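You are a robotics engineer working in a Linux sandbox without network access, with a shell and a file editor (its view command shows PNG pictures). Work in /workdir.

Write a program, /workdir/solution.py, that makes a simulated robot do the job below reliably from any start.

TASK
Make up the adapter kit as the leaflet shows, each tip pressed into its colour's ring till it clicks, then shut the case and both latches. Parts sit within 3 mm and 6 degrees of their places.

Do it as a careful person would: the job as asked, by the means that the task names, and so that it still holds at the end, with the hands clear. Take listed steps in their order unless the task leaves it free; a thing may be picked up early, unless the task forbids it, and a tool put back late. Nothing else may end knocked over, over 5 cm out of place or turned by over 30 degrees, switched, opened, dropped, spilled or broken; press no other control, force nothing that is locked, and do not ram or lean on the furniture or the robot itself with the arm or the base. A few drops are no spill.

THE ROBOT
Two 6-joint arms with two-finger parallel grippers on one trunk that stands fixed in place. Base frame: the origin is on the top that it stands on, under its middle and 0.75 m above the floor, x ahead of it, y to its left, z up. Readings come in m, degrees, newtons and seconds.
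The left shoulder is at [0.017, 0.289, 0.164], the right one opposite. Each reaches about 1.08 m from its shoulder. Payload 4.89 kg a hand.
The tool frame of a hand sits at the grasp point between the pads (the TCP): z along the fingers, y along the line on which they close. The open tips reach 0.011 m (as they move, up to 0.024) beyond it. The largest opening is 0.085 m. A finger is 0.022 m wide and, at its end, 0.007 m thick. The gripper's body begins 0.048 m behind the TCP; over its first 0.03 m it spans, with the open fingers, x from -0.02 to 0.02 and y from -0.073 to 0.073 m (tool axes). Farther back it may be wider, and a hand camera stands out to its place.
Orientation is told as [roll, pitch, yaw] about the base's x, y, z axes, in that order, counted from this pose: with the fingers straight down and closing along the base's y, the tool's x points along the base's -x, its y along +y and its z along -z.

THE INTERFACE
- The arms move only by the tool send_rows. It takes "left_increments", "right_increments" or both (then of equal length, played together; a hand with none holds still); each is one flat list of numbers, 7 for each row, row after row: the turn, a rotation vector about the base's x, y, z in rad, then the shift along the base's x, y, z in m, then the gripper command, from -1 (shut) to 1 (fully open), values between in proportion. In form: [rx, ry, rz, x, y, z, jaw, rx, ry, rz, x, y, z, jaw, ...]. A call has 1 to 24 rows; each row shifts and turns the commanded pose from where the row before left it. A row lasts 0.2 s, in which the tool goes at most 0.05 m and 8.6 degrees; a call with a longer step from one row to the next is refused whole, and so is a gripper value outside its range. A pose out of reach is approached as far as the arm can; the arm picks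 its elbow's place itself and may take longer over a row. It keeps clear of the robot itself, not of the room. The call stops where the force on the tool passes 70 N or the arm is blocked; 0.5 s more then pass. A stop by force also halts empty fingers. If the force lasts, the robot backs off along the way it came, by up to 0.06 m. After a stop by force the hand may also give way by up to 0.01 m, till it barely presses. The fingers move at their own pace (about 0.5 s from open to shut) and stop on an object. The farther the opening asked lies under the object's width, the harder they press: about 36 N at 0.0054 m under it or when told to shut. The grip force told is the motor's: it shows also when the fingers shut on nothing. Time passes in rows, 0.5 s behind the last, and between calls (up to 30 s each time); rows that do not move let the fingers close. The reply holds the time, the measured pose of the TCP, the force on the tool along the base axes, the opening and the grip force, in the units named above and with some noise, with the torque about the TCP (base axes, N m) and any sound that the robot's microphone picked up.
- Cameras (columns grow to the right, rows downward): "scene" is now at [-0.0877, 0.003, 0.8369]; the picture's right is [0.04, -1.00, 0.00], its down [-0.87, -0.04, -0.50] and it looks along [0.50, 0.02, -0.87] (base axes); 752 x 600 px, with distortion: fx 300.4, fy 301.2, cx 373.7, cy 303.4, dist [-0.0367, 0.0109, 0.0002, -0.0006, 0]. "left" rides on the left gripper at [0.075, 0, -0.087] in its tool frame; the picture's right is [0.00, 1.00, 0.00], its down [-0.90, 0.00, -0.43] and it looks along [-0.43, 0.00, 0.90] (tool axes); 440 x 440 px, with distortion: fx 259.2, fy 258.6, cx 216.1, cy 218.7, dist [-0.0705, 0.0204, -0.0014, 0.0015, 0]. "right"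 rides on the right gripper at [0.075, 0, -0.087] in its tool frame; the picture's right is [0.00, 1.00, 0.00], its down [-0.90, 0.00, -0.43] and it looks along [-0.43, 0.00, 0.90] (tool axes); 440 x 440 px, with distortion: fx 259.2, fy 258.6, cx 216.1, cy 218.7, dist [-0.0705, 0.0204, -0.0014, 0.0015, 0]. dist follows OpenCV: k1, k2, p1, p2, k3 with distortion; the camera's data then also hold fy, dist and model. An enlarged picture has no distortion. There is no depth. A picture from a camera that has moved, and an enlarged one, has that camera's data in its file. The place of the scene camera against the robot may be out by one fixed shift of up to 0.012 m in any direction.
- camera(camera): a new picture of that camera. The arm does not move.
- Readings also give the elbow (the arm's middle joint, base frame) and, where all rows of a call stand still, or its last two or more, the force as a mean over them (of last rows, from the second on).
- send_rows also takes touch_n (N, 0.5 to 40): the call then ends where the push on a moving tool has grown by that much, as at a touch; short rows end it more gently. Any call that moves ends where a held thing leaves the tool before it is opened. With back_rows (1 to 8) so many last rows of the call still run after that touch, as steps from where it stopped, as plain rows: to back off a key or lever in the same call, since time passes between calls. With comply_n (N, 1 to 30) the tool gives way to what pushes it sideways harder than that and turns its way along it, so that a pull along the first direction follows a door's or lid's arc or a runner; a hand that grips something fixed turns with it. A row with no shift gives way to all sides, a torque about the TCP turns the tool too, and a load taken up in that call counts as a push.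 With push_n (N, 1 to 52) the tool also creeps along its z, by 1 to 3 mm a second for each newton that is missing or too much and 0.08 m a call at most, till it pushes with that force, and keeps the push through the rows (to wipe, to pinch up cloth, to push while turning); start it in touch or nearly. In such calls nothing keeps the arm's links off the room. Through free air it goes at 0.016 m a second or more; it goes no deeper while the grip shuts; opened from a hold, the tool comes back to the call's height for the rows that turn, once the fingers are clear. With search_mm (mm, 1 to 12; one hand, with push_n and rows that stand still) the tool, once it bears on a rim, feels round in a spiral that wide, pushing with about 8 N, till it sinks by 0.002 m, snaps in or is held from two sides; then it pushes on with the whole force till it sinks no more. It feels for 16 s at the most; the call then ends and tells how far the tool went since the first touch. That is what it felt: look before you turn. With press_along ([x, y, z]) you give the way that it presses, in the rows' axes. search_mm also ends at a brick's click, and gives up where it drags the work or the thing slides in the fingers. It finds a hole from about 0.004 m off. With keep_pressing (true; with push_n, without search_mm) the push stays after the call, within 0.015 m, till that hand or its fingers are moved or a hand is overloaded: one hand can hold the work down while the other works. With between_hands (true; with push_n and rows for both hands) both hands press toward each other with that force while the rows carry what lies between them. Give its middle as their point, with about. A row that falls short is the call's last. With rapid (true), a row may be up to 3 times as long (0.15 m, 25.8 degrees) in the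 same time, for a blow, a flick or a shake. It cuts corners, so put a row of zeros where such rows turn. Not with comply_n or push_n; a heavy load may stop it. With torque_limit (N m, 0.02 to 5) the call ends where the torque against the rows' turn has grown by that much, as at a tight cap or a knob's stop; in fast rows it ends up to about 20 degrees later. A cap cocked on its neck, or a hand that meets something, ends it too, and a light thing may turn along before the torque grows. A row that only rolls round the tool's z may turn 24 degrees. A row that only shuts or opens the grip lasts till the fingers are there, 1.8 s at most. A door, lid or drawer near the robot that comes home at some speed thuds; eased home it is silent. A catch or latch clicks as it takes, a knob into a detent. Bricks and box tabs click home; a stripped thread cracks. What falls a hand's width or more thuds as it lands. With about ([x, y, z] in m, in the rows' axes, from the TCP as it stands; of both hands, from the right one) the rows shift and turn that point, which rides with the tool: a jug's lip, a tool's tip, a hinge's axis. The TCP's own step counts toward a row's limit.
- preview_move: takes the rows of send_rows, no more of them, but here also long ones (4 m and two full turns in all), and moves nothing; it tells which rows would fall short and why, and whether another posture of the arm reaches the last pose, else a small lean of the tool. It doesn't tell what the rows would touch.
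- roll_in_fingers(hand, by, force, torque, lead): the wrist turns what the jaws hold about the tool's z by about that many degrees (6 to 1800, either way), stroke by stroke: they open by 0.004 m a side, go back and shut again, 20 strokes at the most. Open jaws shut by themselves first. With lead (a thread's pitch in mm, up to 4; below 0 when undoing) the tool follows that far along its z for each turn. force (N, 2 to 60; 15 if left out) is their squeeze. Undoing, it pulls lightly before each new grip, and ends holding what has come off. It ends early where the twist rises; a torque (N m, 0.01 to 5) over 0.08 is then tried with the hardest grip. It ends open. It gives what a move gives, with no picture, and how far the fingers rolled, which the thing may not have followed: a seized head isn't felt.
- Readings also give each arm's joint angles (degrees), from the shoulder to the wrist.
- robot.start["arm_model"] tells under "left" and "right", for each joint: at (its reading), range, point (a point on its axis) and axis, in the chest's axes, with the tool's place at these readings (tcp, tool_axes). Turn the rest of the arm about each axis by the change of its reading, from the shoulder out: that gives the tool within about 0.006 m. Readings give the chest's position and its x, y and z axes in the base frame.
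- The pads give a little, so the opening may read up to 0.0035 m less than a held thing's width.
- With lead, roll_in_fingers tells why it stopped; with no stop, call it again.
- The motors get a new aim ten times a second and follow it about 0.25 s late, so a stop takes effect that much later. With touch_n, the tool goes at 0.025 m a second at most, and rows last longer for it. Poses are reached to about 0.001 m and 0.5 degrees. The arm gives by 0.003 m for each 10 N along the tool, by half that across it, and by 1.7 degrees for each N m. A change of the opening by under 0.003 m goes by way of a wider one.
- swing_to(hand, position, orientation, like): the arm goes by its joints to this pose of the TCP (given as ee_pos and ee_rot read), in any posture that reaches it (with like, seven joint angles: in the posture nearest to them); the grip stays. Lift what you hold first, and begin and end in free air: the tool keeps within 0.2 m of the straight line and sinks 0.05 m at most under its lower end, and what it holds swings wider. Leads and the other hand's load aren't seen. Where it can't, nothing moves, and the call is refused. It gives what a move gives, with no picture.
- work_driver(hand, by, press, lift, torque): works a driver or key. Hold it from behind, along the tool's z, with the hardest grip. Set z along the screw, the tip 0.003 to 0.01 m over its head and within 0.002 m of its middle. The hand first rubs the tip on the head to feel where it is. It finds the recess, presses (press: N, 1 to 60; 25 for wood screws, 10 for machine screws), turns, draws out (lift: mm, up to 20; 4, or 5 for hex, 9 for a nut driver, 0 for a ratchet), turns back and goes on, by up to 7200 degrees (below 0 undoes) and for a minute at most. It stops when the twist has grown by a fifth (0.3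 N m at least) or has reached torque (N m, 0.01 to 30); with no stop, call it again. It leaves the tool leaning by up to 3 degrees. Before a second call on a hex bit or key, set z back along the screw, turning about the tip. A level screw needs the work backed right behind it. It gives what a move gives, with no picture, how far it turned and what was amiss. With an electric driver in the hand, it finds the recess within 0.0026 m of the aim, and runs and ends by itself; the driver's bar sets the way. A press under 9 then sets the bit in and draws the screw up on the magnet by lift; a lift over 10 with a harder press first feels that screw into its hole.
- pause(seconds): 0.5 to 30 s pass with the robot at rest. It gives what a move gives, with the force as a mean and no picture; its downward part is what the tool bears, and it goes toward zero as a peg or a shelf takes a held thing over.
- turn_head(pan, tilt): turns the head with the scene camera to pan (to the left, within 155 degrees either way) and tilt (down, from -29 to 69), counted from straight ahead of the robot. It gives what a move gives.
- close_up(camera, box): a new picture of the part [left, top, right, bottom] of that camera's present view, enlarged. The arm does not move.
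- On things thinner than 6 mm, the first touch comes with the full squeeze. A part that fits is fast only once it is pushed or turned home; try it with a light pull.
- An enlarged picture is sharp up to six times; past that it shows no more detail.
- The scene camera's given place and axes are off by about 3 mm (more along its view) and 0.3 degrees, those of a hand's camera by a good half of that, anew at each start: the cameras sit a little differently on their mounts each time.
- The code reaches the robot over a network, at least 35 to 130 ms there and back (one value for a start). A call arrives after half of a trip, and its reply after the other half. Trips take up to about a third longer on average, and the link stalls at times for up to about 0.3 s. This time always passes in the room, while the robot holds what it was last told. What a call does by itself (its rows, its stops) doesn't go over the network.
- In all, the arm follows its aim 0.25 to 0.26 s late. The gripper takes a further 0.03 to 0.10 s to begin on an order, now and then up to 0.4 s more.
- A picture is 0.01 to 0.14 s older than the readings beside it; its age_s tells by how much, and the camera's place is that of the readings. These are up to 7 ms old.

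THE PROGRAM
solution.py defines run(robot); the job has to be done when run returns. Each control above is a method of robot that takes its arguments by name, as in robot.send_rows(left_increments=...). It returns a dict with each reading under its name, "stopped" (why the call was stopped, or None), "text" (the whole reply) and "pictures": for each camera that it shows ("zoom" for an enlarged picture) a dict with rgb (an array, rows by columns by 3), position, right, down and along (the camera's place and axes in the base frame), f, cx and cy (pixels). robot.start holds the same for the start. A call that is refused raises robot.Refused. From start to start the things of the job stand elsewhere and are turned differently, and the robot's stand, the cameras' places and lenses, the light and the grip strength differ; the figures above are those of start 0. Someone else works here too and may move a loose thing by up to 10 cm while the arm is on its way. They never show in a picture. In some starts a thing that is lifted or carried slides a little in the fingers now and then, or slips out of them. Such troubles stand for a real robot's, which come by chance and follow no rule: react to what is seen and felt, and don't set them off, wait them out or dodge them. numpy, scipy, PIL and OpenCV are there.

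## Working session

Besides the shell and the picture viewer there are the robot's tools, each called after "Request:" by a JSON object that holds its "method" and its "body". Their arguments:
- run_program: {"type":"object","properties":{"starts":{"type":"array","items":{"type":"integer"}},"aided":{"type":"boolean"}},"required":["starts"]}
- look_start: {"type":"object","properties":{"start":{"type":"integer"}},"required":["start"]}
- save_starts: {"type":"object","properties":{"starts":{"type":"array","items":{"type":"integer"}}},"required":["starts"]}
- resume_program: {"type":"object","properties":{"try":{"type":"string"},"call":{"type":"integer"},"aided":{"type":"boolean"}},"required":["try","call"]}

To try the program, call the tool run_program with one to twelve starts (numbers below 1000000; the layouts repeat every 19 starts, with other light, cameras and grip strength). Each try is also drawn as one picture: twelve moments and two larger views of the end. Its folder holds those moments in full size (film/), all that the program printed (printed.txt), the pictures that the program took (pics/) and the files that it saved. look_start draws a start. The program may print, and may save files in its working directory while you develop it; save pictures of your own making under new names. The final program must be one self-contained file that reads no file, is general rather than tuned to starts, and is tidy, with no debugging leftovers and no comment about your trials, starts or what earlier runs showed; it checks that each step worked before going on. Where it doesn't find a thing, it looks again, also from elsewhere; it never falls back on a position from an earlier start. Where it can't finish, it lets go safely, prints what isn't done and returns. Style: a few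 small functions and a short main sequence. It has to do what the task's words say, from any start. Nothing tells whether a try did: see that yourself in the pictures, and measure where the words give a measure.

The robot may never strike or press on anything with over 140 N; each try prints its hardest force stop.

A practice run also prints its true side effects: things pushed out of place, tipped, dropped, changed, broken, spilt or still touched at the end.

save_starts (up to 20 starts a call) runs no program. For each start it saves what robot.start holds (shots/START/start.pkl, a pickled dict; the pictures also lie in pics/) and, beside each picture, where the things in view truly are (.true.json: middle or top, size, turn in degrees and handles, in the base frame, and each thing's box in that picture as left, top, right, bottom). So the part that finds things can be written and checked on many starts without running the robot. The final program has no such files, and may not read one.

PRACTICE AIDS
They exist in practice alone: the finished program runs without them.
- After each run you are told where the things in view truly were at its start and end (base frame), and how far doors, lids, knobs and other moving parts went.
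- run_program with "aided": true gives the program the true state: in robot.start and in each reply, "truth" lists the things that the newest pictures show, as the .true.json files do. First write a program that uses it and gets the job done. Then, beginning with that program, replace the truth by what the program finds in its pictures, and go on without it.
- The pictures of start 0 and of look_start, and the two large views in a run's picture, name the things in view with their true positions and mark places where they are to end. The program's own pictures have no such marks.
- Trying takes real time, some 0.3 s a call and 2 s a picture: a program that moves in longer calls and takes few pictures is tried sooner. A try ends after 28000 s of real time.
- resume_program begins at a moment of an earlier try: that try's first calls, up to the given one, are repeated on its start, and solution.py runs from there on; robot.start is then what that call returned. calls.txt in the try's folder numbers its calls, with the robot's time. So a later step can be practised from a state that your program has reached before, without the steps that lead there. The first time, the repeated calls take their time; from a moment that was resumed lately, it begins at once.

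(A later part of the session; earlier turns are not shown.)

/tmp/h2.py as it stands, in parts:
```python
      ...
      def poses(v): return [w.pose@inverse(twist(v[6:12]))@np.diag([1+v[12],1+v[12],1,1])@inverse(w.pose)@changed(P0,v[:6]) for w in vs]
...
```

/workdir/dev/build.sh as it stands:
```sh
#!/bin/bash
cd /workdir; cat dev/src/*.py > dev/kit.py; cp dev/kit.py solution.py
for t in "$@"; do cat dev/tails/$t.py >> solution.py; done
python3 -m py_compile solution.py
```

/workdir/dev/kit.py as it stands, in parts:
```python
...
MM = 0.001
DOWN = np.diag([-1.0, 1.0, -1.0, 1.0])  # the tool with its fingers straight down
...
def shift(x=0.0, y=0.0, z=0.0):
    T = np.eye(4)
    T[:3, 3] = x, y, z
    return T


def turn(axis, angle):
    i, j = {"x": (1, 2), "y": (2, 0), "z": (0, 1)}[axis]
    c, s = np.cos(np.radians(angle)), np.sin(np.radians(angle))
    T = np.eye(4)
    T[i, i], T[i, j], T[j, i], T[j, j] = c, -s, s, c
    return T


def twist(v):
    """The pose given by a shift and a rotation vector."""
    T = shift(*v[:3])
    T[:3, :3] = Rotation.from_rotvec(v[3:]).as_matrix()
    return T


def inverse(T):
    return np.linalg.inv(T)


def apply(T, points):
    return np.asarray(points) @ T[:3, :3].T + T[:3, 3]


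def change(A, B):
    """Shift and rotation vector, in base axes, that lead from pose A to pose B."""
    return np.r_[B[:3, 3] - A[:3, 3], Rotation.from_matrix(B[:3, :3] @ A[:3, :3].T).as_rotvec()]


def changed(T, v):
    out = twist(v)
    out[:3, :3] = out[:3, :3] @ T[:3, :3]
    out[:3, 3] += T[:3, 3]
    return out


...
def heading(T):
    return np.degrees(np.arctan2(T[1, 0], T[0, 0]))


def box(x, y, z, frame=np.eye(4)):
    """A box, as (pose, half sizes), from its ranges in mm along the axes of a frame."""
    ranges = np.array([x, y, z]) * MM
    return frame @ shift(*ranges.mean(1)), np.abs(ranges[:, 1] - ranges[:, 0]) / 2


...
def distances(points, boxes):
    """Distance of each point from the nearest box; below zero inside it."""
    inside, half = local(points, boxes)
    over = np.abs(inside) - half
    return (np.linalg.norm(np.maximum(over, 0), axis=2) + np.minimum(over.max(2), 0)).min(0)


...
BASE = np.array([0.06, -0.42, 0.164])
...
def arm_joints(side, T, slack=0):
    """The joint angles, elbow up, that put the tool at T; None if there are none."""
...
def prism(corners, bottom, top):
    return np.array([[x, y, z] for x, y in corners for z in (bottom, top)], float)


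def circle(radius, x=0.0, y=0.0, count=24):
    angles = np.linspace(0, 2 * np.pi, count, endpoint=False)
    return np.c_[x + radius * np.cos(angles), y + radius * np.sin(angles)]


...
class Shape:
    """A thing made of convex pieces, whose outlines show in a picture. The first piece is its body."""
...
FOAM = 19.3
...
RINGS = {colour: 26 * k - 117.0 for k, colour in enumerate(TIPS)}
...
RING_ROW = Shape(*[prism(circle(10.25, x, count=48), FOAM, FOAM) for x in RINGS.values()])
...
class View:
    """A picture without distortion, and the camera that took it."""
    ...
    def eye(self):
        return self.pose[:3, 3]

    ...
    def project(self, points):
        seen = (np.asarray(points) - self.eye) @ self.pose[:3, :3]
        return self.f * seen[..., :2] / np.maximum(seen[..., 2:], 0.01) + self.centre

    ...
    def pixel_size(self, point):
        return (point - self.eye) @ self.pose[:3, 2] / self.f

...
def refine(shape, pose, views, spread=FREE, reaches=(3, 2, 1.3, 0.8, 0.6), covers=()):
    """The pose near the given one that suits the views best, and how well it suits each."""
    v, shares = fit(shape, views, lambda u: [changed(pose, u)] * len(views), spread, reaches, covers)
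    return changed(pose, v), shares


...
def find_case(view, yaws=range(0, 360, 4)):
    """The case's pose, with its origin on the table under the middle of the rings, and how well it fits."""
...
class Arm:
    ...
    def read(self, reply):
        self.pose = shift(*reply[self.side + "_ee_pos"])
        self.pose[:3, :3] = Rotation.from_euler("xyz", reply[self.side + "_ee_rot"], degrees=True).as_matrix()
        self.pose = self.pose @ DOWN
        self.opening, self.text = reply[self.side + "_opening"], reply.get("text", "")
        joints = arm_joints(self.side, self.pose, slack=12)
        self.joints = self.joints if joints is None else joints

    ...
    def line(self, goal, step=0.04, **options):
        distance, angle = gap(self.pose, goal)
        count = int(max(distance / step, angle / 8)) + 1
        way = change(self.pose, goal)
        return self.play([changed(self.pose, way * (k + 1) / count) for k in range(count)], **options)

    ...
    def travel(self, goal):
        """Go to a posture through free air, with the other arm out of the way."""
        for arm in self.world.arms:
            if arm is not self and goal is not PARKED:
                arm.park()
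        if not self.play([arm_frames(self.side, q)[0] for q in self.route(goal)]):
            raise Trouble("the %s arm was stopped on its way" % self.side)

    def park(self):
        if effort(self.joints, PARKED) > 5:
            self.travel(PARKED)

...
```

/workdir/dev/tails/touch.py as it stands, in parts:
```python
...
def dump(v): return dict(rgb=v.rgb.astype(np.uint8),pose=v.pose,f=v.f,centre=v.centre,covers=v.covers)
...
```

```bash
cd /workdir/dev; cat > ba3.py <<'E'
from common import *
from kit import *
np.set_printoptions(linewidth=200,suppress=True)
for s in (18,7,14,0):
  D=pickle.load(open(glob.glob(f'/workdir/runs/019_start{s}/**/cal.pkl',recursive=True)[0],'rb'))
  for side in ('left','right'):
    L=np.array([(inverse(v['tcp'])@v['pose'])[:3,3] for v in D[side]])*1000
    print(s,side,len(L),'lens',L.mean(0).round(2),L.std(0).round(2))
    A=np.vstack([np.c_[v['tcp'][:3,:3],np.eye(3)] for v in D[side]]); b=np.concatenate([v['pose'][:3,3]-v['tcp'][:3,3] for v in D[side]])
    x=np.linalg.lstsq(A,b,rcond=None)[0]; print('    tool+base',(x*1000).round(2),((A@x-b).std()*1000).round(2))
    vs=[View(v['rgb'],v['pose'],v['f'],v['centre'],v['covers']) for v in D[side]]
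    obs=[]; h=heading(D['case'])
    for w in vs:
        P,sh=find_case(w,h+np.arange(-2,3,2))
        P,sh=refine(RING_ROW,P,[w],(0.02,0.02,0.02,1e-4,1e-4,0.1),(3,2,1.3,1,.8))
        P,sh=refine(RING_ROW,P,[w],(0.02,0.02,0.02,0.02,0.02,0.1),(1.3,1,.8))
        o=[]
        for x in RINGS.values():
            one=Shape(prism(circle(10.25,x,count=48),FOAM,FOAM)); 
            Q,q=refine(one,P,[w],(0.002,0.002,1e-6,1e-6,1e-6,1e-6),(1,.8,.8))
            if q[0]>0.5: o.append((x,w.project(apply(Q,[x*MM,0,FOAM*MM]))))
        obs.append(o)
    def res(v,split=False):
        out=[]
        C=shift(*v[:3])@turn('z',v[3])
        for w,o in zip(vs,obs):
            if not o: continue
            u=View(np.zeros((2,2)),twist(np.r_[0,0,0,v[11:14]]).dot(shift(*-w.eye)).dot(w.pose)@twist(v[4:10]),w.f*(1+v[10]),w.centre); u.pose[:3,3]+=w.eye
            X=apply(C,[[x*MM,0,0] for x,_ in o])
            out.append((u.project(X)-np.array([p for _,p in o]))*w.pixel_size(X.mean(0))*1000)
        return out if split else np.concatenate(out).ravel()
    for name,free in (('z free',range(10)),('f+z',range(11)),('baserot',list(range(10))+[11,12,13]),('only base',[0,1,2,3,11,12,13]),('camrot',[0,1,2,3,7,8,9])):
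        v0=np.r_[D['case'][:2,3],0.0193,h,np.zeros(10)]; free=list(free)
        def r(u): v=v0.copy(); v[free]=u; return res(v)
        q=least_squares(r,v0[free],x_scale=1e-3); v=v0.copy(); v[free]=q.x
        print('   ',name,'rms',np.sqrt(np.mean(q.fun**2)).round(3),((v[:3]-v0[:3])*1000).round(1),(v[3]-h).round(2),(v[4:7]*1000).round(1),np.degrees(v[7:10]).round(2),(v[10]*100).round(2),np.degrees(v[11:]).round(2))
E
python3 ba3.py; grep -h -B3 -A3 "meet the" ../runs/019_*/printed.txt | cut -c1-250 | head -40
```

```text
18 left 11 lens [ 75.39  -0.3  -85.46] [1.06 0.93 0.52]
    tool+base [ 75.05  -0.   -87.23  -0.85  -0.83  -2.04] 0.12
    z free rms 0.109 [-0.9 -0.7 -2. ] 0.02 [-0.8  1.   2.4] [ 0.07 -0.09 -0.17] 0.0 [0. 0. 0.]
    f+z rms 0.108 [-0.9 -0.7 -2. ] 0.03 [-0.8  0.9  2.7] [ 0.05 -0.09 -0.17] -0.15 [0. 0. 0.]
    baserot rms 0.106 [-0.8 -0.8 -2. ] -0.0 [-0.9  1.   2.4] [ 0.08 -0.08 -0.14] 0.0 [-0.01 -0.03  0.  ]
    only base rms 1.184 [-1.  -0.9 -2.4] -0.28 [0. 0. 0.] [0. 0. 0.] 0.0 [-0.15 -0.11 -0.22]
    camrot rms 0.558 [-0.9 -0.9 -1.6] -0.3 [0. 0. 0.] [-0.27 -0.33  0.12] 0.0 [0. 0. 0.]
18 right 12 lens [ 74.72  -0.28 -86.27] [0.75 0.7  0.43]
    tool+base [ 75.01   0.02 -87.23   0.71  -0.72  -1.11] 0.17
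    z free rms 0.143 [ 0.7 -0.6 -1.2] 0.03 [-1.   1.4  0.3] [-0.02 -0.   -0.01] 0.0 [0. 0. 0.]
    f+z rms 0.143 [ 0.7 -0.6 -1.2] 0.03 [-1.   1.4  0.5] [-0.03 -0.   -0.01] -0.08 [0. 0. 0.]
    baserot rms 0.127 [ 0.9 -0.7 -1.2] 0.01 [-1.   1.5  0.3] [ 0.   -0.01  0.04] 0.0 [-0.02 -0.05  0.03]
    only base rms 1.097 [ 1.3 -0.7 -2.3] -0.18 [0. 0. 0.] [0. 0. 0.] 0.0 [-0.09 -0.31 -0.21]
    camrot rms 0.257 [ 0.7 -0.7 -1.4] -0.39 [0. 0. 0.] [-0.36 -0.3   0.39] 0.0 [0. 0. 0.]
7 left 12 lens [ 74.73  -0.27 -85.57] [0.92 0.91 0.45]
    tool+base [ 75.08  -0.01 -87.16   0.85  -0.64  -1.83] 0.19
    z free rms 0.136 [ 1.1 -0.6 -1.9] 0.05 [-1.1 -0.6  0.9] [ 0.24  0.15 -0.04] 0.0 [0. 0. 0.]
    f+z rms 0.134 [ 1.1 -0.6 -1.9] 0.04 [-1.1 -0.7  1.3] [ 0.22  0.14 -0.04] -0.21 [0. 0. 0.]
    baserot rms 0.119 [ 0.9 -0.7 -2. ] 0.03 [-1.1 -0.7  0.9] [0.22 0.15 0.01] 0.0 [-0.03  0.04  0.03]
    only base rms 0.916 [ 0.5 -0.6 -0.8] -0.13 [0. 0. 0.] [0. 0. 0.] 0.0 [-0.05  0.31 -0.08]
    camrot rms 0.26 [ 1.1 -0.6 -1.7] -0.38 [0. 0. 0.] [ 0.34 -0.16  0.35] 0.0 [0. 0. 0.]
7 right 12 lens [ 74.83   0.28 -86.37] [0.62 0.72 0.42]
    tool+base [ 75.03  -0.05 -87.27   0.5    0.81  -1.03] 0.13
    z free rms 0.155 [ 0.7  0.8 -1. ] 0.05 [-0.3  0.1 -2.2] [ 0.16 -0.01  0.08] 0.0 [0. 0. 0.]
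    f+z rms 0.154 [ 0.7  0.8 -0.9] 0.06 [-0.3  0.  -1.8] [ 0.14 -0.    0.08] -0.2 [0. 0. 0.]
    baserot rms 0.124 [ 0.4  0.8 -1. ] 0.05 [-0.4 -0.  -2.2] [ 0.12 -0.01  0.13] 0.0 [-0.01  0.08  0.05]
    only base rms 0.777 [ 0.2  0.9 -0.7] 0.08 [0. 0. 0.] [0. 0. 0.] 0.0 [-0.02  0.24 -0.03]
    camrot rms 0.503 [ 0.7  0.8 -1.3] -0.06 [0. 0. 0.] [ 0.23 -0.09  0.19] 0.0 [0. 0. 0.]
14 left 9 lens [ 74.94  -0.58 -85.92] [1.04 0.74 0.48]
    tool+base [ 75.02  -0.02 -87.29   0.15  -0.97  -1.74] 0.14
    z free rms 0.105 [ 0.1 -0.9 -1.6] -0.02 [-0.3 -0.8 -1.2] [-0.01  0.06  0.02] 0.0 [0. 0. 0.]
    f+z rms 0.104 [ 0.1 -0.9 -1.6] -0.02 [-0.2 -0.8 -0.9] [-0.03  0.06  0.02] -0.16 [0. 0. 0.]
    baserot rms 0.085 [-0.  -1.  -1.6] 0.05 [-0.4 -0.7 -1.2] [0.   0.08 0.01] 0.0 [-0.02  0.01  0.06]
    only base rms 0.628 [-0.4 -0.7 -1.1] 0.03 [0. 0. 0.] [0. 0. 0.] 0.0 [0.05 0.22 0.06]
    camrot rms 0.297 [ 0.1 -0.8 -1.9] -0.19 [0. 0. 0.] [ 0.24 -0.01  0.2 ] 0.0 [0. 0. 0.]
14 right 10 lens [ 74.65   0.03 -86.48] [0.56 0.62 0.24]
    tool+base [ 75.08   0.04 -87.36   0.77   0.16  -1.02] 0.13
    z free rms 0.152 [ 0.6  0.3 -1. ] 0.12 [-0.1 -0.4 -2.6] [-0.03  0.09 -0.04] 0.0 [0. 0. 0.]
    f+z rms 0.152 [ 0.6  0.3 -0.9] 0.12 [-0.1 -0.5 -2.4] [-0.04  0.09 -0.04] -0.11 [0. 0. 0.]
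    baserot rms 0.141 [ 0.7  0.3 -1. ] 0.07 [-0.1 -0.4 -2.6] [-0.03  0.07  0.04] 0.0 [-0.01 -0.02  0.04]
    only base rms 0.777 [ 0.3  0.4 -1. ] 0.13 [0. 0. 0.] [0. 0. 0.] 0.0 [0.02 0.15 0.09]
    camrot rms 0.593 [ 0.6  0.4 -1.4] 0.07 [0. 0. 0.] [0.18 0.07 0.01] 0.0 [0. 0. 0.]
0 left 9 lens [ 74.8   -0.75 -85.3 ] [1.44 1.08 0.73]
    tool+base [ 75.02   0.07 -87.03   0.43  -1.48  -2.25] 0.12
    z free rms 0.128 [ 0.4 -2.6 -2.6] 0.59 [ 0.7  1.5 -0. ] [-0.21  0.18 -0.06] 0.0 [0. 0. 0.]
    f+z rms 0.128 [ 0.4 -2.6 -2.6] 0.59 [0.7 1.5 0.1] [-0.21  0.18 -0.06] -0.03 [0. 0. 0.]
    baserot rms 0.114 [ 0.8 -2.4 -2.5] 0.47 [0.9 1.6 0. ] [-0.17  0.12  0.  ] 0.0 [ 0.05 -0.07 -0.04]
    only base rms 1.474 [ 1.7 -1.8 -4.1] 0.77 [0. 0. 0.] [0. 0. 0.] 0.0 [ 0.21 -0.64  0.3 ]
    camrot rms 0.228 [ 0.5 -2.6 -2.8] 0.82 [0. 0. 0.] [-0.54  0.36 -0.29] 0.0 [0. 0. 0.]
0 right 11 lens [ 74.46   0.09 -86.02] [0.77 0.89 0.27]
    tool+base [ 75.08   0.01 -87.26   1.12   0.41  -1.38] 0.13
    z free rms 0.144 [ 1.2 -0.8 -1.5] 0.28 [-0.6  0.5  0.9] [-0.1   0.02  0.33] 0.0 [0. 0. 0.]
    f+z rms 0.144 [ 1.2 -0.8 -1.5] 0.28 [-0.6  0.6  0.7] [-0.09  0.02  0.33] 0.11 [0. 0. 0.]
    baserot rms 0.109 [ 1.4 -0.4 -1.4] 0.22 [-0.4  0.8  0.9] [-0.04 -0.04  0.35] 0.0 [ 0.1  -0.07 -0.03]
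    only base rms 0.741 [ 1.5 -0.2 -1.8] 0.48 [0. 0. 0.] [0. 0. 0.] 0.0 [ 0.13 -0.23 -0.09]
    camrot rms 0.263 [ 1.2 -0.8 -1.3] 0.04 [0. 0. 0.] [-0.27 -0.15  0.56] 0.0 [0. 0. 0.]
left_grasp_force: 28.8
left_joint angles: [-1.0, -15.3, 0.0, 159.1, 141.3, 50.0, 86.3]
left_elbow: [-0.0501, 0.4119, 0.5748]
left hand out of reach, approached as far as the arm can: row 1 (row 1: the arm would meet the robot's body; short by 0.015 m and 0.0 degrees)
right_ee_pos: [0.1768, -0.2352, 0.6076]
right_ee_rot: [-0.1, -0.1, 19.7]
right_wrist_force: [0.8, -0.6, 0.9]
--
left_grasp_force: 26.8
left_joint angles: [6.0, -8.6, 0.0, 159.4, 155.4, 50.3, 97.4]
left_elbow: [-0.0056, 0.4186, 0.5883]
left hand out of reach, approached as far as the arm can: row 1 (row 1: the arm would meet the robot's body; short by 0.012 m and 0.0 degrees)
right_ee_pos: [0.1769, -0.2355, 0.6082]
right_ee_rot: [0.0, 0.0, 20.0]
right_wrist_force: [0.2, 0.7, -0.1]
```

```bash
cd /workdir/dev
cat > tails/t.py <<'E'

def run(robot):
    a=Arm(robot,'left',None); a.jaw=0
    print(list(robot.close_up(camera='left',box=[0,0,100,100]).keys()))
    P=shift(0.183,0.12,0.05)@DOWN
    print(a.pose[:3,3])
    for k in range(6):
        a.line(P,step=0.02); v=change(P,a.pose); print((v[:3]*1000).round(1),np.degrees(v[3:]).round(2),[l for l in a.text.split('\n') if 'left_joint' in l or 'reach' in l])
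    for k in range(3):
        a.read(robot.pause(seconds=0.5)); v=change(P,a.pose); print('pause',(v[:3]*1000).round(1),np.degrees(v[3:]).round(2))
    rng=np.random.default_rng(0)
    for trial in range(6):
        P=shift(0.25+rng.uniform(0,.05),0.12+rng.uniform(-.05,.05),0.1)@turn('z',rng.uniform(-60,60))@DOWN
        out=[]
        for k in range(4):
            a.line(P); v=change(P,a.pose); out.append(f'{(v[:3]*1000).round(1)} {np.degrees(v[3:]).round(1)}')
        for k in range(2):
            P=shift(z=-0.008)@P
            a.line(P,step=0.002); v=change(P,a.pose); out.append(f'down {(v[:3]*1000).round(1)} {np.degrees(v[3:]).round(1)}')
        print(' | '.join(out))
E
./build.sh t
```

```text
(no output)
```

Request:
{"method": "resume_program", "body": {"try": "018_start18", "call": 31}}

```text
start 18: the program ran to its end; ended at 112 s after 47 calls; force stops 0; side effects: none; picture: runs/020_start18/film.png
truly, at the start (base frame, m): kit case middle [0.355, 0.1, 0.011], turned -90.0 degrees; white power brick middle [0.43, 0.402, 0.019], turned -78.0 degrees; black car plug middle [0.281, 0.356, 0.016], turned -88.0 degrees; slant pin mains head middle [0.458, -0.214, 0.024], turned -90.0 degrees; round pin mains head middle [0.296, -0.195, 0.041], turned -60.0 degrees; three pin mains head middle [0.351, -0.29, 0.037], turned 80.0 degrees; yellow barrel tip middle [0.388, -0.068, 0.017], turned -46.0 degrees; orange barrel tip middle [0.311, -0.078, 0.017], turned 0.0 degrees; red barrel tip middle [0.374, -0.342, 0.017], turned 123.0 degrees; pink barrel tip middle [0.341, -0.064, 0.006], turned -3.0 degrees; purple barrel tip middle [0.227, -0.037, 0.017], turned -24.0 degrees; blue barrel tip middle [0.215, -0.227, 0.017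], turned -83.0 degrees; teal barrel tip middle [0.208, -0.16, 0.006], turned 79.0 degrees; green barrel tip middle [0.328, -0.369, 0.017], turned 109.0 degrees; black barrel tip middle [0.2, -0.098, 0.017], turned 128.0 degrees; kit case lid middle [0.521, 0.1, 0.109], turned to 108.0 degrees (shut 0.0, open 108.0)
truly, at the end (base frame, m): kit case middle [0.355, 0.1, 0.011], turned -90.0 degrees; white power brick middle [0.43, 0.402, 0.019], turned -78.0 degrees; tied white lead middle [0.293, 0.495, 0.012], turned -6.0 degrees; black car plug middle [0.281, 0.356, 0.016], turned -88.0 degrees; slant pin mains head middle [0.458, -0.214, 0.024], turned -90.0 degrees; round pin mains head middle [0.296, -0.195, 0.041], turned -60.0 degrees; flat pin mains head middle [0.243, -0.345, 0.018], turned -107.0 degrees; three pin mains head middle [0.351, -0.29, 0.037], turned 80.0 degrees; white barrel tip middle [0.271, -0.412, 0.006], turned 109.0 degrees; yellow barrel tip middle [0.388, -0.068, 0.017], turned -46.0 degrees; orange barrel tip middle [0.311, -0.078, 0.017], turned 0.0 degrees; red barrel tip middle [0.374, -0.342, 0.017], turned 123.0 degrees; pink barrel tip middle [0.341, -0.064, 0.006], turned -3.0 degrees; purple barrel tip middle [0.227, -0.037, 0.017], turned -24.0 degrees; blue barrel tip middle [0.215, -0.227, 0.017], turned -83.0 degrees; teal barrel tip middle [0.208, -0.16, 0.006], turned 79.0 degrees
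truly, parts that move: kit case lid turns from 0 (shut) to 108 (open) degrees: 108 at the start, 108 to 108 on the way, 108 at the end; right orange latch turns from 0 (shut) to 80 (open) degrees: 80 at the start, 80 to 80 on the way, 80 at the end; left orange latch turns from 0 (shut) to 80 (open) degrees: 80 at the start, 80 to 80 on the way, 80 at the end
['stopped', 'text', '3.96 times; it has an f, cx and cy of its own', 'pictures']
[0.1827 0.1221 0.0497]
[0.  0.3 0.7] [-0.1 -0.2 -0. ] ['left_joint angles: [43.3, -9.2, 0.0, 147.2, 138.1, 90.0, 43.4]']
[ 0.3 -0.8 -0.5] [-0.2  0.3  0. ] ['left_joint angles: [43.1, -8.8, 0.0, 147.0, 138.1, 89.6, 43.1]']
[ 0.2 -1.1  0.3] [ 0.4 -0.1  0. ] ['left_joint angles: [43.7, -8.8, 0.0, 146.7, 137.8, 90.4, 43.7]']
[-0.1  0.5  0.1] [-0.2  0.4  0. ] ['left_joint angles: [42.9, -9.2, 0.0, 147.1, 137.8, 89.6, 43.0]']
[-0.1 -0.3 -1.1] [-0.1 -0.1 -0. ] ['left_joint angles: [43.4, -8.8, 0.0, 147.3, 138.6, 90.0, 43.4]']
[-0.3 -1.3  0.4] [-0.1 -0.2 -0. ] ['left_joint angles: [43.5, -8.9, 0.0, 147.0, 138.3, 90.0, 43.6]']
pause [-0.3 -1.4  0.4] [-0.1 -0.2 -0. ]
pause [-0.3 -1.4  0.4] [-0.1 -0.2 -0. ]
pause [-0.3 -1.4  0.4] [-0.1 -0.2 -0. ]
[-0.3  1.4 -0.3] [ 0.2 -0.1 -0.2] | [ 1.1 -0.1  1. ] [ 0.1 -0.2 -0.1] | [-0.7 -0.4 -0.1] [ 0.1 -0.2 -0.1] | [ 0.3 -0.1 -0.7] [-0.4  0.2  0.4] | down [ 0.3 -0.3  1.7] [ 0.   0.3 -0.1] | down [ 0.4 -0.4 -1.1] [ 0.2 -0.2 -0.1]
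[ 0.5 -1.1 -1.2] [ 0.1 -0.2  0.1] | [ 0.3  0.3 -0.2] [-0.   0.3 -0. ] | [-1.   0.2 -0.3] [ 0.1 -0.2 -0. ] | [0.3 0.2 0.7] [ 0.1  0.2 -0. ] | down [ 0.5 -0.2 -0.2] [ 0.1  0.3 -0. ] | down [-0.4  2.8  0.4] [-0.4 -0.3 -0. ]
[-1.1 -1.5  0.5] [-0.1 -0.  -0. ] | [ 1.  -0.1  0.4] [-0.2 -0.   0.1] | [-0.1 -0.2  0.2] [ 0.4 -0.1  0.1] | [-0.3  0.7  0.5] [-0.2 -0.1  0.1] | down [-0.3  0.5 -0.7] [-0.1 -0.   0.1] | down [-0.  -0.7  0.4] [0.4 0.  0.1]
[ 0.6 -0.2 -1.7] [-0.1  0.2 -0.3] | [-0.5 -0.3  0.6] [-0.1  0.1  0.3] | [-0.5 -0.3  0.5] [-0.1  0.1  0.3] | [ 1.1  0.8 -1.1] [-0.  -0.4 -0.2] | down [-0.5  0.   0.8] [-0.1  0.1 -0.2] | down [ 0.3 -0.2  0. ] [-0.   0.2  0.3]
[-0.4 -0.8  0.5] [0.1 0.2 0.1] | [-0.4  0.3 -0.3] [0.  0.1 0. ] | [0.7 0.3 0.1] [0.  0.1 0. ] | [-0.2 -0.6 -0.1] [ 0.1 -0.2 -0.3] | down [ 0.2 -0.2  1.1] [ 0.1 -0.2 -0.3] | down [ 0.1  0.6 -0.8] [ 0.1 -0.2  0.2]
[ 1.1 -0.1  0. ] [-0.3  0.2 -0.3] | [-1.4 -0.1  0.1] [-0.   0.3  0.3] | [0.6 0.1 0.2] [ 0.  -0.2 -0.2] | [-0.4 -0.9 -0.1] [ 0.  -0.2 -0.2] | down [-1.1 -0.   0.5] [-0.   0.3  0.3] | down [ 1.4  0.5 -0.6] [ 0.  -0.2 -0.2]
```

```bash
cd /workdir/dev; cat > tails/t.py <<'E'

def run(robot):
    a=Arm(robot,'left',None); a.jaw=0
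    def f(v): return ' '.join(f'{x:5.1f}' for x in np.r_[v[:3]*1000,np.degrees(v[3:])])
    a.line(shift(0.25,0.12,0.12)@DOWN)
    P=a.pose.copy()
    def go(rows,label,**k):
        nonlocal P
        r=robot.send_rows(left_increments=[float(x) for v in rows for x in [0,0,0,*np.array(v)*MM,-1]],**k); a.read(r)
        P=shift(*np.sum(rows,0)*MM)@P; print(f'{label:12}',f(change(P,a.pose)))
    for k in range(3): go([[0,0,0]],'zero')
    for k in range(3): go([[0,0,0]]*4,'zero x4')
    for k in range(5): go([[0.2,0,0]],'x.2')
    for k in range(4): go([[0,0,-2]]*4,'down')
    for k in range(4): go([[0,0,2]]*4+[[0,0,0]]*2,'up+still')
    for k in range(4): go([[0,0,-2]]*4,'down touch',touch_n=5)
    for k in range(4): go([[0,0,0.5]]*12,'up fine')
    for k in range(4): go([[0,20*(-1)**k,0]]*3,'y60')
    for k in range(4): go([[0,0.1,0]],'y.1')
E
./build.sh t
```

```text
(no output)
```

Request:
{"method": "resume_program", "body": {"try": "018_start18", "call": 31}}

```text
start 18: the program ran to its end; ended at 107 s after 37 calls; force stops 0; side effects: none; picture: runs/021_start18/film.png
truly, at the start (base frame, m): kit case middle [0.355, 0.1, 0.011], turned -90.0 degrees; white power brick middle [0.43, 0.402, 0.019], turned -78.0 degrees; black car plug middle [0.281, 0.356, 0.016], turned -88.0 degrees; slant pin mains head middle [0.458, -0.214, 0.024], turned -90.0 degrees; round pin mains head middle [0.296, -0.195, 0.041], turned -60.0 degrees; three pin mains head middle [0.351, -0.29, 0.037], turned 80.0 degrees; yellow barrel tip middle [0.388, -0.068, 0.017], turned -46.0 degrees; orange barrel tip middle [0.311, -0.078, 0.017], turned 0.0 degrees; red barrel tip middle [0.374, -0.342, 0.017], turned 123.0 degrees; pink barrel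 tip middle [0.341, -0.064, 0.006], turned -3.0 degrees; purple barrel tip middle [0.227, -0.037, 0.017], turned -24.0 degrees; blue barrel tip middle [0.215, -0.227, 0.017], turned -83.0 degrees; teal barrel tip middle [0.208, -0.16, 0.006], turned 79.0 degrees; green barrel tip middle [0.328, -0.369, 0.017], turned 109.0 degrees; black barrel tip middle [0.2, -0.098, 0.017], turned 128.0 degrees; kit case lid middle [0.521, 0.1, 0.109], turned to 108.0 degrees (shut 0.0, open 108.0)
truly, at the end (base frame, m): kit case middle [0.355, 0.1, 0.011], turned -90.0 degrees; white power brick middle [0.43, 0.402, 0.019], turned -78.0 degrees; tied white lead middle [0.293, 0.495, 0.012], turned -6.0 degrees; black car plug middle [0.281, 0.356, 0.016], turned -88.0 degrees; slant pin mains head middle [0.458, -0.214, 0.024], turned -90.0 degrees; round pin mains head middle [0.296, -0.195, 0.041], turned -60.0 degrees; flat pin mains head middle [0.243, -0.345, 0.018], turned -107.0 degrees; three pin mains head middle [0.351, -0.29, 0.037], turned 80.0 degrees; white barrel tip middle [0.271, -0.412, 0.006], turned 109.0 degrees; yellow barrel tip middle [0.388, -0.068, 0.017], turned -46.0 degrees; orange barrel tip middle [0.311, -0.078, 0.017], turned 0.0 degrees; red barrel tip middle [0.374, -0.342, 0.017], turned 123.0 degrees; pink barrel tip middle [0.341, -0.064, 0.006], turned -3.0 degrees; purple barrel tip middle [0.227, -0.037, 0.017], turned -24.0 degrees; blue barrel tip middle [0.215, -0.227, 0.017], turned -83.0 degrees; teal barrel tip middle [0.208, -0.16, 0.006], turned 79.0 degrees
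truly, parts that move: kit case lid turns from 0 (shut) to 108 (open) degrees: 108 at the start, 108 to 108 on the way, 108 at the end
zero          -0.2  -0.2  -0.3   0.1  -0.2   0.0
zero          -0.2  -0.2  -0.3   0.1  -0.2   0.0
zero          -0.2  -0.2  -0.3   0.1  -0.2   0.0
zero x4       -0.2  -0.2  -0.3   0.1  -0.2   0.0
zero x4       -0.2  -0.2  -0.3   0.1  -0.2   0.0
zero x4       -0.2  -0.2  -0.3   0.1  -0.2   0.0
x.2           -0.4  -1.4  -1.3   0.1  -0.2   0.0
x.2           -0.6  -1.4  -1.3   0.1  -0.2   0.0
x.2           -0.8  -1.2  -2.5   0.1  -0.2   0.0
x.2           -0.9  -2.3  -2.5   0.1  -0.2   0.0
x.2           -1.0  -2.3  -2.5   0.1  -0.2   0.0
down          -0.1  -2.1  -3.2   0.1  -0.2   0.0
down          -0.4  -2.1  -3.0   0.1  -0.1   0.0
down          -0.2  -2.2  -2.9   0.1  -0.2   0.0
down          -0.6  -2.0  -3.1   0.1  -0.1   0.0
up+still      -0.3  -2.0  -4.0   0.1  -0.2   0.0
up+still      -1.0  -0.8  -3.6   0.1  -0.2   0.0
up+still      -0.7  -0.9  -2.9   0.1  -0.2   0.0
up+still      -0.8  -1.5  -1.8   0.1  -0.2   0.0
down touch    -0.6  -2.4  -2.3   0.1  -0.2   0.0
down touch    -1.8  -1.5  -3.2   0.1  -0.2   0.0
down touch    -0.9  -0.8  -2.0   0.1  -0.2   0.0
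down touch    -0.8  -1.2  -1.5   0.1  -0.1   0.0
up fine        0.3  -2.3  -3.5   0.1  -0.2   0.0
up fine       -0.4  -2.2  -3.5   0.1  -0.1   0.0
up fine       -0.7  -2.3  -3.3   0.1  -0.1   0.0
up fine       -0.6  -2.1  -2.5   0.1  -0.2   0.0
y60           -1.1  -1.4  -3.3  -0.1  -0.2   0.1
y60           -0.1  -2.2  -1.8   0.3  -0.2   0.0
y60           -1.7  -2.6  -2.9  -0.1  -0.1   0.1
y60           -1.1  -2.2  -2.3   0.3  -0.2   0.0
y.1           -1.1  -1.9  -2.3   0.1  -0.2   0.0
y.1           -1.3  -2.0  -3.5   0.1  -0.2   0.0
y.1           -1.3  -2.1  -3.5   0.1  -0.2   0.0
y.1           -1.2  -2.1  -2.8   0.1  -0.2   0.0
```

```bash
cd /workdir/dev; cat > tails/t.py <<'E'

import pickle
class W:
    def room(s,p,boxes): return np.minimum.reduce([distances(p,boxes),p[:,2],0.72-p[:,0],0.72-np.abs(p[:,1])])
    def boxes(s): return s.b
class A2(Arm):
    def play(self, poses, **options):
        steps = [change(a, b) for a, b in zip([self.aim] + poses, poses)]
        rows = [[*v[3:], *v[:3], np.clip(self.jaw / 0.0425 - 1, -1, 1)] for v in steps]
        for first in range(0, len(rows), 24):
            flat = [float(v) for row in rows[first:first + 24] for v in row]
            reply = self.robot.send_rows(**{self.side + "_increments": flat}, **options)
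            self.read(reply); self.t=reply['time']
        self.aim=poses[-1]
        return True
    def to(self,goal,n,still=0,**k):
        way=change(self.aim,goal); self.play([changed(self.aim,way*(i+1)/n) for i in range(n)]+[goal]*still,**k)
def run(robot):
    w=W(); w.b=[box((470,700),(-700,700),(0,200))]
    w.arms=[A2(robot,s,w) for s in ('left','right')]
    for a in w.arms: a.aim=a.pose
    for a in w.arms: a.park()
    a=w.arms[1]; log=[]
    def f(v): return ' '.join(f'{x:4.1f}' for x in np.r_[v[:3]*1000,np.degrees(v[3:])])
    def note(l): v=change(a.aim,a.pose); log.append((l,v,a.aim)); print(f'{l:8}',f(v),round(a.t,1))
    rng=np.random.default_rng(0)
    for k in range(8):
        P=shift(0.27+rng.uniform(0,.05),0.1+rng.uniform(-.1,.1),0.16)@turn('z',rng.uniform(-30,30)+90*(k%2))@DOWN
        a.travel(arm_joints('right',P)); note('travel')
        a.to(shift(z=-0.04)@P,2); note('fast')
        a.to(shift(z=-0.06)@P,4); note('mid')
        for j in range(3): a.to(shift(z=-0.004)@a.aim,2,**({'touch_n':5} if k>3 else {})); note('slow'+str(j)+'t'*(k>3))
        a.to(shift(0.0005,0.0005,-0.002)@a.aim,2); note('side')
        a.to(shift(0,0,-0.002)@a.aim,8); note('creep')
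        a.to(P,2)
    pickle.dump(log,open('log.pkl','wb'))
E
./build.sh t
```

```text
(no output)
```

Request:
{"method": "run_program", "body": {"starts": [18,14], "aided": true}}

```text
start 18: the program ran to its end; ended at 116 s after 76 calls; force stops 0; side effects: none; picture: runs/022_start18/film.png
truly, at the start (base frame, m): kit case middle [0.355, 0.1, 0.011], turned -90.0 degrees; white power brick middle [0.43, 0.402, 0.019], turned -78.0 degrees; black car plug middle [0.281, 0.356, 0.016], turned -88.0 degrees; slant pin mains head middle [0.458, -0.214, 0.024], turned -90.0 degrees; round pin mains head middle [0.296, -0.195, 0.041], turned -60.0 degrees; three pin mains head middle [0.351, -0.29, 0.037], turned 80.0 degrees; yellow barrel tip middle [0.388, -0.068, 0.017], turned -46.0 degrees; orange barrel tip middle [0.311, -0.078, 0.017], turned 0.0 degrees; red barrel tip middle [0.374, -0.342, 0.017], turned 123.0 degrees; pink barrel tip middle [0.341, -0.064, 0.006], turned -3.0 degrees; purple barrel tip middle [0.227, -0.037, 0.017], turned -24.0 degrees; blue barrel tip middle [0.215, -0.227, 0.017], turned -83.0 degrees; teal barrel tip middle [0.208, -0.16, 0.006], turned 79.0 degrees; green barrel tip middle [0.328, -0.369, 0.017], turned 109.0 degrees; black barrel tip middle [0.2, -0.098, 0.017], turned 128.0 degrees; kit case lid middle [0.521, 0.1, 0.109], turned to 108.0 degrees (shut 0.0, open 108.0)
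truly, at the end (base frame, m): kit case middle [0.355, 0.1, 0.011], turned -90.0 degrees; white power brick middle [0.43, 0.402, 0.019], turned -78.0 degrees; tied white lead middle [0.293, 0.495, 0.012], turned -6.0 degrees; black car plug middle [0.281, 0.356, 0.016], turned -88.0 degrees; slant pin mains head middle [0.458, -0.214, 0.024], turned -90.0 degrees; round pin mains head middle [0.296, -0.195, 0.041], turned -60.0 degrees; flat pin mains head middle [0.243, -0.345, 0.018], turned -107.0 degrees; three pin mains head middle [0.351, -0.29, 0.037], turned 80.0 degrees; white barrel tip middle [0.271, -0.412, 0.006], turned 109.0 degrees; yellow barrel tip middle [0.388, -0.068, 0.017], turned -46.0 degrees; orange barrel tip middle [0.311, -0.078, 0.017], turned 0.0 degrees; red barrel tip middle [0.374, -0.342, 0.017], turned 123.0 degrees; pink barrel tip middle [0.341, -0.064, 0.006], turned -3.0 degrees; purple barrel tip middle [0.227, -0.037, 0.017], turned -24.0 degrees; blue barrel tip middle [0.215, -0.227, 0.017], turned -83.0 degrees; teal barrel tip middle [0.208, -0.16, 0.006], turned 79.0 degrees
truly, parts that move: kit case lid turns from 0 (shut) to 108 (open) degrees: 108 at the start, 108 to 108 on the way, 108 at the end; right orange latch turns from 0 (shut) to 80 (open) degrees: 80 at the start, 80 to 80 on the way, 80 at the end; left orange latch turns from 0 (shut) to 80 (open) degrees: 80 at the start, 80 to 80 on the way, 80 at the end
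7  0.9  0.2  0.1 -0.2 20.4
travel    0.6 -0.4 -1.1  0.0  0.1  0.1 26.0
fast      0.1 -2.0 -1.2  0.0  0.1 -0.1 27.0
mid       0.8 -1.3 -0.6  0.0  0.1 -0.1 28.5
slow0     0.7 -0.2 -0.8  0.0  0.1 -0.1 29.5
slow1     1.1  0.4 -0.9  0.0  0.1 -0.1 30.6
slow2     0.7  1.3 -0.7  0.0  0.1 -0.1 31.7
side      0.2  1.0  0.5  0.0  0.1 -0.1 32.7
creep     0.4 -0.1 -0.7  0.0  0.1 -0.1 35.0
travel    0.3 -0.2  0.3 -0.0  0.3 -0.1 39.8
fast      0.5  0.2 -1.6 -0.0  0.3 -0.0 40.8
mid       0.1 -0.4 -1.5 -0.0  0.2 -0.0 42.3
slow0     0.3 -0.1 -1.0 -0.0  0.2 -0.0 43.3
slow1     0.4 -0.2 -0.4 -0.0  0.2 -0.0 44.4
slow2     1.0  0.7 -0.7 -0.0  0.3 -0.0 45.5
side      1.2  0.1 -1.8 -0.0  0.3 -0.0 46.5
creep     1.0  0.0 -1.1 -0.0  0.2 -0.0 48.8
travel    0.2 -0.3 -1.3 -0.3  0.2 -0.1 52.2
fast      0.4 -1.1 -3.1 -0.3  0.3 -0.1 53.2
mid       0.1 -0.7 -2.7 -0.3  0.2 -0.1 54.7
slow0     0.4 -0.5 -1.4 -0.3  0.2 -0.1 55.8
slow1     1.4 -0.6 -2.2 -0.3  0.3 -0.1 56.9
slow2     1.3  0.2 -0.8 -0.3  0.2 -0.1 57.9
side      0.6  0.4 -0.6 -0.3  0.2 -0.1 59.0
creep     0.3 -0.3 -1.7 -0.3  0.2 -0.1 61.3
travel   -1.0  0.5 -0.8  0.1  0.0  0.1 64.4
fast      0.7  2.7 -1.5 -0.1  0.1  0.2 65.5
mid      -0.2  0.2  0.1 -0.1  0.1  0.2 67.0
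slow0t    1.1 -0.3 -0.3 -0.1 -0.0  0.2 68.0
slow1t    0.8 -0.4 -0.9 -0.1  0.1  0.2 69.1
slow2t    0.8  0.2 -1.0 -0.1  0.1  0.2 70.2
side      1.3  0.7 -1.2 -0.1  0.1  0.2 71.2
creep     0.9  0.2 -2.6 -0.1  0.1  0.2 73.5
travel    0.7  0.3 -1.6 -0.1 -0.1  0.2 77.5
fast      1.9  0.4 -2.7 -0.2  0.1  0.1 78.5
mid      -0.2  0.5 -2.2 -0.1 -0.0  0.1 80.0
slow0t    0.0  0.3 -2.1 -0.1 -0.0  0.1 81.1
slow1t    0.3  0.3 -1.2 -0.1 -0.0  0.1 82.1
slow2t    0.6 -0.8 -1.1 -0.1 -0.0  0.1 83.2
side      1.1  0.2 -2.1 -0.1 -0.0  0.1 84.3
creep     0.0 -0.0 -2.9 -0.1 -0.0  0.1 86.5
travel    1.0 -0.9 -2.1 -0.0 -0.1 -0.1 91.5
fast      0.1  0.4 -2.7  0.1  0.0  0.1 92.5
mid       1.3 -0.6 -2.7  0.2  0.1  0.1 94.0
slow0t    0.8 -0.6 -2.3  0.2  0.1  0.1 95.1
slow1t    0.6 -0.8 -3.2  0.2  0.1  0.1 96.2
slow2t   -0.2  0.1 -3.6  0.2  0.1  0.1 97.2
side      0.5 -0.6 -2.5  0.2  0.1  0.0 98.3
creep    -0.3 -0.7 -3.3  0.2  0.1  0.1 100.6
travel    0.1 -0.0 -2.5 -0.1  0.1  0.1 105.7
fast      1.7  0.5 -2.5 -0.0  0.1 -0.1 106.8
mid       0.2  0.2 -3.1 -0.0  0.1 -0.1 108.2
slow0t    1.3 -0.7 -3.2 -0.0  0.1 -0.1 109.3
slow1t    0.2 -0.0 -3.4 -0.0  0.1 -0.1 110.3
slow2t    0.3 -0.5 -3.2 -0.0  0.1 -0.1 111.4
side      0.8  0.5 -2.5 -0.0  0.1 -0.1 112.4
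creep     0.5  0.4 -2.8 -0.0  0.1 -0.1 114.7

start 14: the program ran to its end; ended at 112 s after 76 calls; force stops 0; side effects: none; picture: runs/022_start14/film.png
truly, at the start (base frame, m): kit case middle [0.305, 0.1, 0.011], turned -90.0 degrees; white power brick middle [0.358, 0.404, 0.019], turned -89.0 degrees; tied white lead middle [0.289, 0.4, 0.016], turned -92.0 degrees; black car plug middle [0.206, 0.283, 0.012], turned -11.0 degrees; slant pin mains head middle [0.256, -0.108, 0.035], turned -131.0 degrees; round pin mains head middle [0.151, -0.329, 0.03], turned -158.0 degrees; flat pin mains head middle [0.332, -0.304, 0.034], turned -75.0 degrees; three pin mains head middle [0.409, -0.219, 0.027], turned 178.0 degrees; yellow barrel tip middle [0.195, -0.07, 0.017], turned -114.0 degrees; orange barrel tip middle [0.158, -0.254, 0.017], turned 170.0 degrees; purple barrel tip middle [0.394, -0.302, 0.017], turned 37.0 degrees; blue barrel tip middle [0.205, -0.12, 0.023], turned -90.0 degrees; teal barrel tip middle [0.154, -0.057, 0.017], turned 100.0 degrees; green barrel tip middle [0.158, -0.021, 0.017], turned 154.0 degrees; black barrel tip middle [0.307, -0.361, 0.017], turned 15.0 degrees; kit case lid middle [0.471, 0.1, 0.109], turned to 108.0 degrees (shut 0.0, open 108.0)
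truly, at the end (base frame, m): kit case middle [0.305, 0.1, 0.011], turned -90.0 degrees; white power brick middle [0.358, 0.404, 0.019], turned -89.0 degrees; tied white lead middle [0.289, 0.4, 0.016], turned -92.0 degrees; black car plug middle [0.206, 0.283, 0.012], turned -11.0 degrees; slant pin mains head middle [0.256, -0.108, 0.035], turned -131.0 degrees; round pin mains head middle [0.151, -0.329, 0.03], turned -158.0 degrees; flat pin mains head middle [0.332, -0.304, 0.034], turned -75.0 degrees; three pin mains head middle [0.409, -0.219, 0.027], turned 178.0 degrees; white barrel tip middle [0.264, -0.331, 0.006], turned -43.0 degrees; yellow barrel tip middle [0.195, -0.07, 0.017], turned -114.0 degrees; orange barrel tip middle [0.158, -0.254, 0.017], turned 170.0 degrees; red barrel tip middle [0.217, -0.331, 0.017], turned 45.0 degrees; pink barrel tip middle [0.245, -0.411, 0.017], turned 89.0 degrees; purple barrel tip middle [0.394, -0.302, 0.017], turned 37.0 degrees; blue barrel tip middle [0.205, -0.12, 0.023], turned -90.0 degrees; teal barrel tip middle [0.154, -0.057, 0.017], turned 100.0 degrees
truly, parts that move: kit case lid turns from 0 (shut) to 108 (open) degrees: 108 at the start, 108 to 108 on the way, 108 at the end; right orange latch turns from 0 (shut) to 80 (open) degrees: 80 at the start, 80 to 80 on the way, 80 at the end; left orange latch turns from 0 (shut) to 80 (open) degrees: 80 at the start, 80 to 80 on the way, 80 at the end
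.4 -0.6 -0.0 -0.2 -0.1 19.8
travel    0.2  0.3 -0.0 -0.2 -0.1 -0.1 25.3
fast      0.3 -0.5 -0.4 -0.1 -0.0 -0.3 26.3
mid       0.3 -0.6 -0.8 -0.1 -0.0 -0.3 27.7
slow0     0.3 -0.3 -0.1 -0.1 -0.0 -0.3 28.7
slow1     0.5 -0.5 -0.3 -0.1 -0.0 -0.3 29.8
slow2    -0.1 -0.9 -0.2 -0.1 -0.0 -0.3 30.8
side      0.3 -0.5 -0.5 -0.1 -0.0 -0.3 31.8
creep     0.2 -0.4 -0.4 -0.1 -0.0 -0.3 34.0
travel    0.5 -0.3 -1.1 -0.0  0.2 -0.2 38.6
fast     -0.3 -0.1 -1.1 -0.0  0.2 -0.0 39.7
mid      -0.3 -0.1 -1.7 -0.0  0.2 -0.0 41.1
slow0    -0.4 -0.2 -1.3 -0.0  0.1 -0.0 42.1
slow1    -0.2 -0.2 -1.1 -0.0  0.2 -0.0 43.1
slow2    -0.1  0.2 -1.0 -0.0  0.2 -0.0 44.1
side      0.2 -0.5 -1.3 -0.0  0.2 -0.0 45.1
creep     0.3 -0.3 -1.3 -0.0  0.1 -0.0 47.4
travel    0.9 -0.2 -1.3 -0.2  0.2 -0.1 50.6
fast     -0.2 -0.7 -1.0 -0.2  0.2 -0.2 51.6
mid       0.3 -0.5 -1.6 -0.2  0.2 -0.2 53.0
slow0     0.5 -0.5 -1.2 -0.2  0.2 -0.2 54.0
slow1     0.5 -0.3 -1.2 -0.2  0.2 -0.2 55.0
slow2    -0.1 -0.4 -1.2 -0.2  0.2 -0.2 56.0
side      0.7  0.0 -1.5 -0.2  0.2 -0.2 57.0
creep     0.6  0.1 -1.4 -0.2  0.2 -0.2 59.2
travel    0.4 -0.8 -1.3  0.5  0.1 -0.2 62.3
fast      0.7 -1.0 -2.0  0.3  0.2 -0.1 63.3
mid       0.6 -0.7 -1.8  0.3  0.2 -0.1 64.7
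slow0t    0.5 -0.8 -2.3  0.3  0.2 -0.1 65.7
slow1t    0.5 -0.7 -1.6  0.3  0.2 -0.1 66.7
slow2t    0.3 -0.8 -1.6  0.3  0.2 -0.1 67.7
side     -0.1 -0.6 -2.0  0.3  0.2 -0.1 68.8
creep    -0.3 -0.6 -1.9  0.3  0.2 -0.1 71.0
travel    0.4 -0.9 -1.4 -0.2 -0.1  0.0 74.8
fast      0.6 -1.4 -1.9 -0.1 -0.1 -0.1 75.8
mid      -0.3 -1.0 -2.0 -0.1 -0.1 -0.1 77.2
slow0t   -0.4 -1.1 -2.2  0.0 -0.1 -0.1 78.2
slow1t   -0.4 -0.8 -1.7  0.0 -0.1 -0.1 79.2
slow2t   -0.1 -0.7 -2.9 -0.1 -0.1 -0.1 80.2
side      0.3 -0.2 -2.9 -0.1 -0.1 -0.1 81.2
creep     0.3 -0.4 -2.8  0.0 -0.1 -0.1 83.4
travel    0.4 -0.4 -2.4  0.2  0.1  0.0 88.3
fast     -0.7 -0.6 -2.4  0.2  0.1  0.0 89.3
mid      -0.4  0.1 -2.7  0.2  0.2 -0.1 90.7
slow0t   -0.3 -0.0 -2.7  0.2  0.2 -0.1 91.7
slow1t    0.3 -0.0 -2.7  0.2  0.2 -0.1 92.7
slow2t    0.6 -0.1 -2.2  0.2  0.2 -0.1 93.7
side      0.2  0.2 -2.8  0.2  0.1  0.0 94.7
creep    -0.2 -0.7 -2.7  0.2  0.2 -0.1 96.9
travel   -0.2 -0.2 -3.2 -0.5  0.3 -0.0 102.0
fast      0.8 -0.8 -3.2 -0.1 -0.1 -0.2 103.0
mid      -0.2 -0.7 -3.1 -0.1 -0.1 -0.2 104.4
slow0t    0.1 -0.6 -3.0 -0.1 -0.1 -0.2 105.4
slow1t   -0.1 -0.8 -2.7 -0.1 -0.1 -0.2 106.4
slow2t   -0.1 -0.9 -2.8 -0.1 -0.1 -0.2 107.4
side      0.3 -0.5 -3.0 -0.1 -0.1 -0.2 108.4
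creep     0.4 -0.4 -3.2 -0.1 -0.1 -0.2 110.6
```

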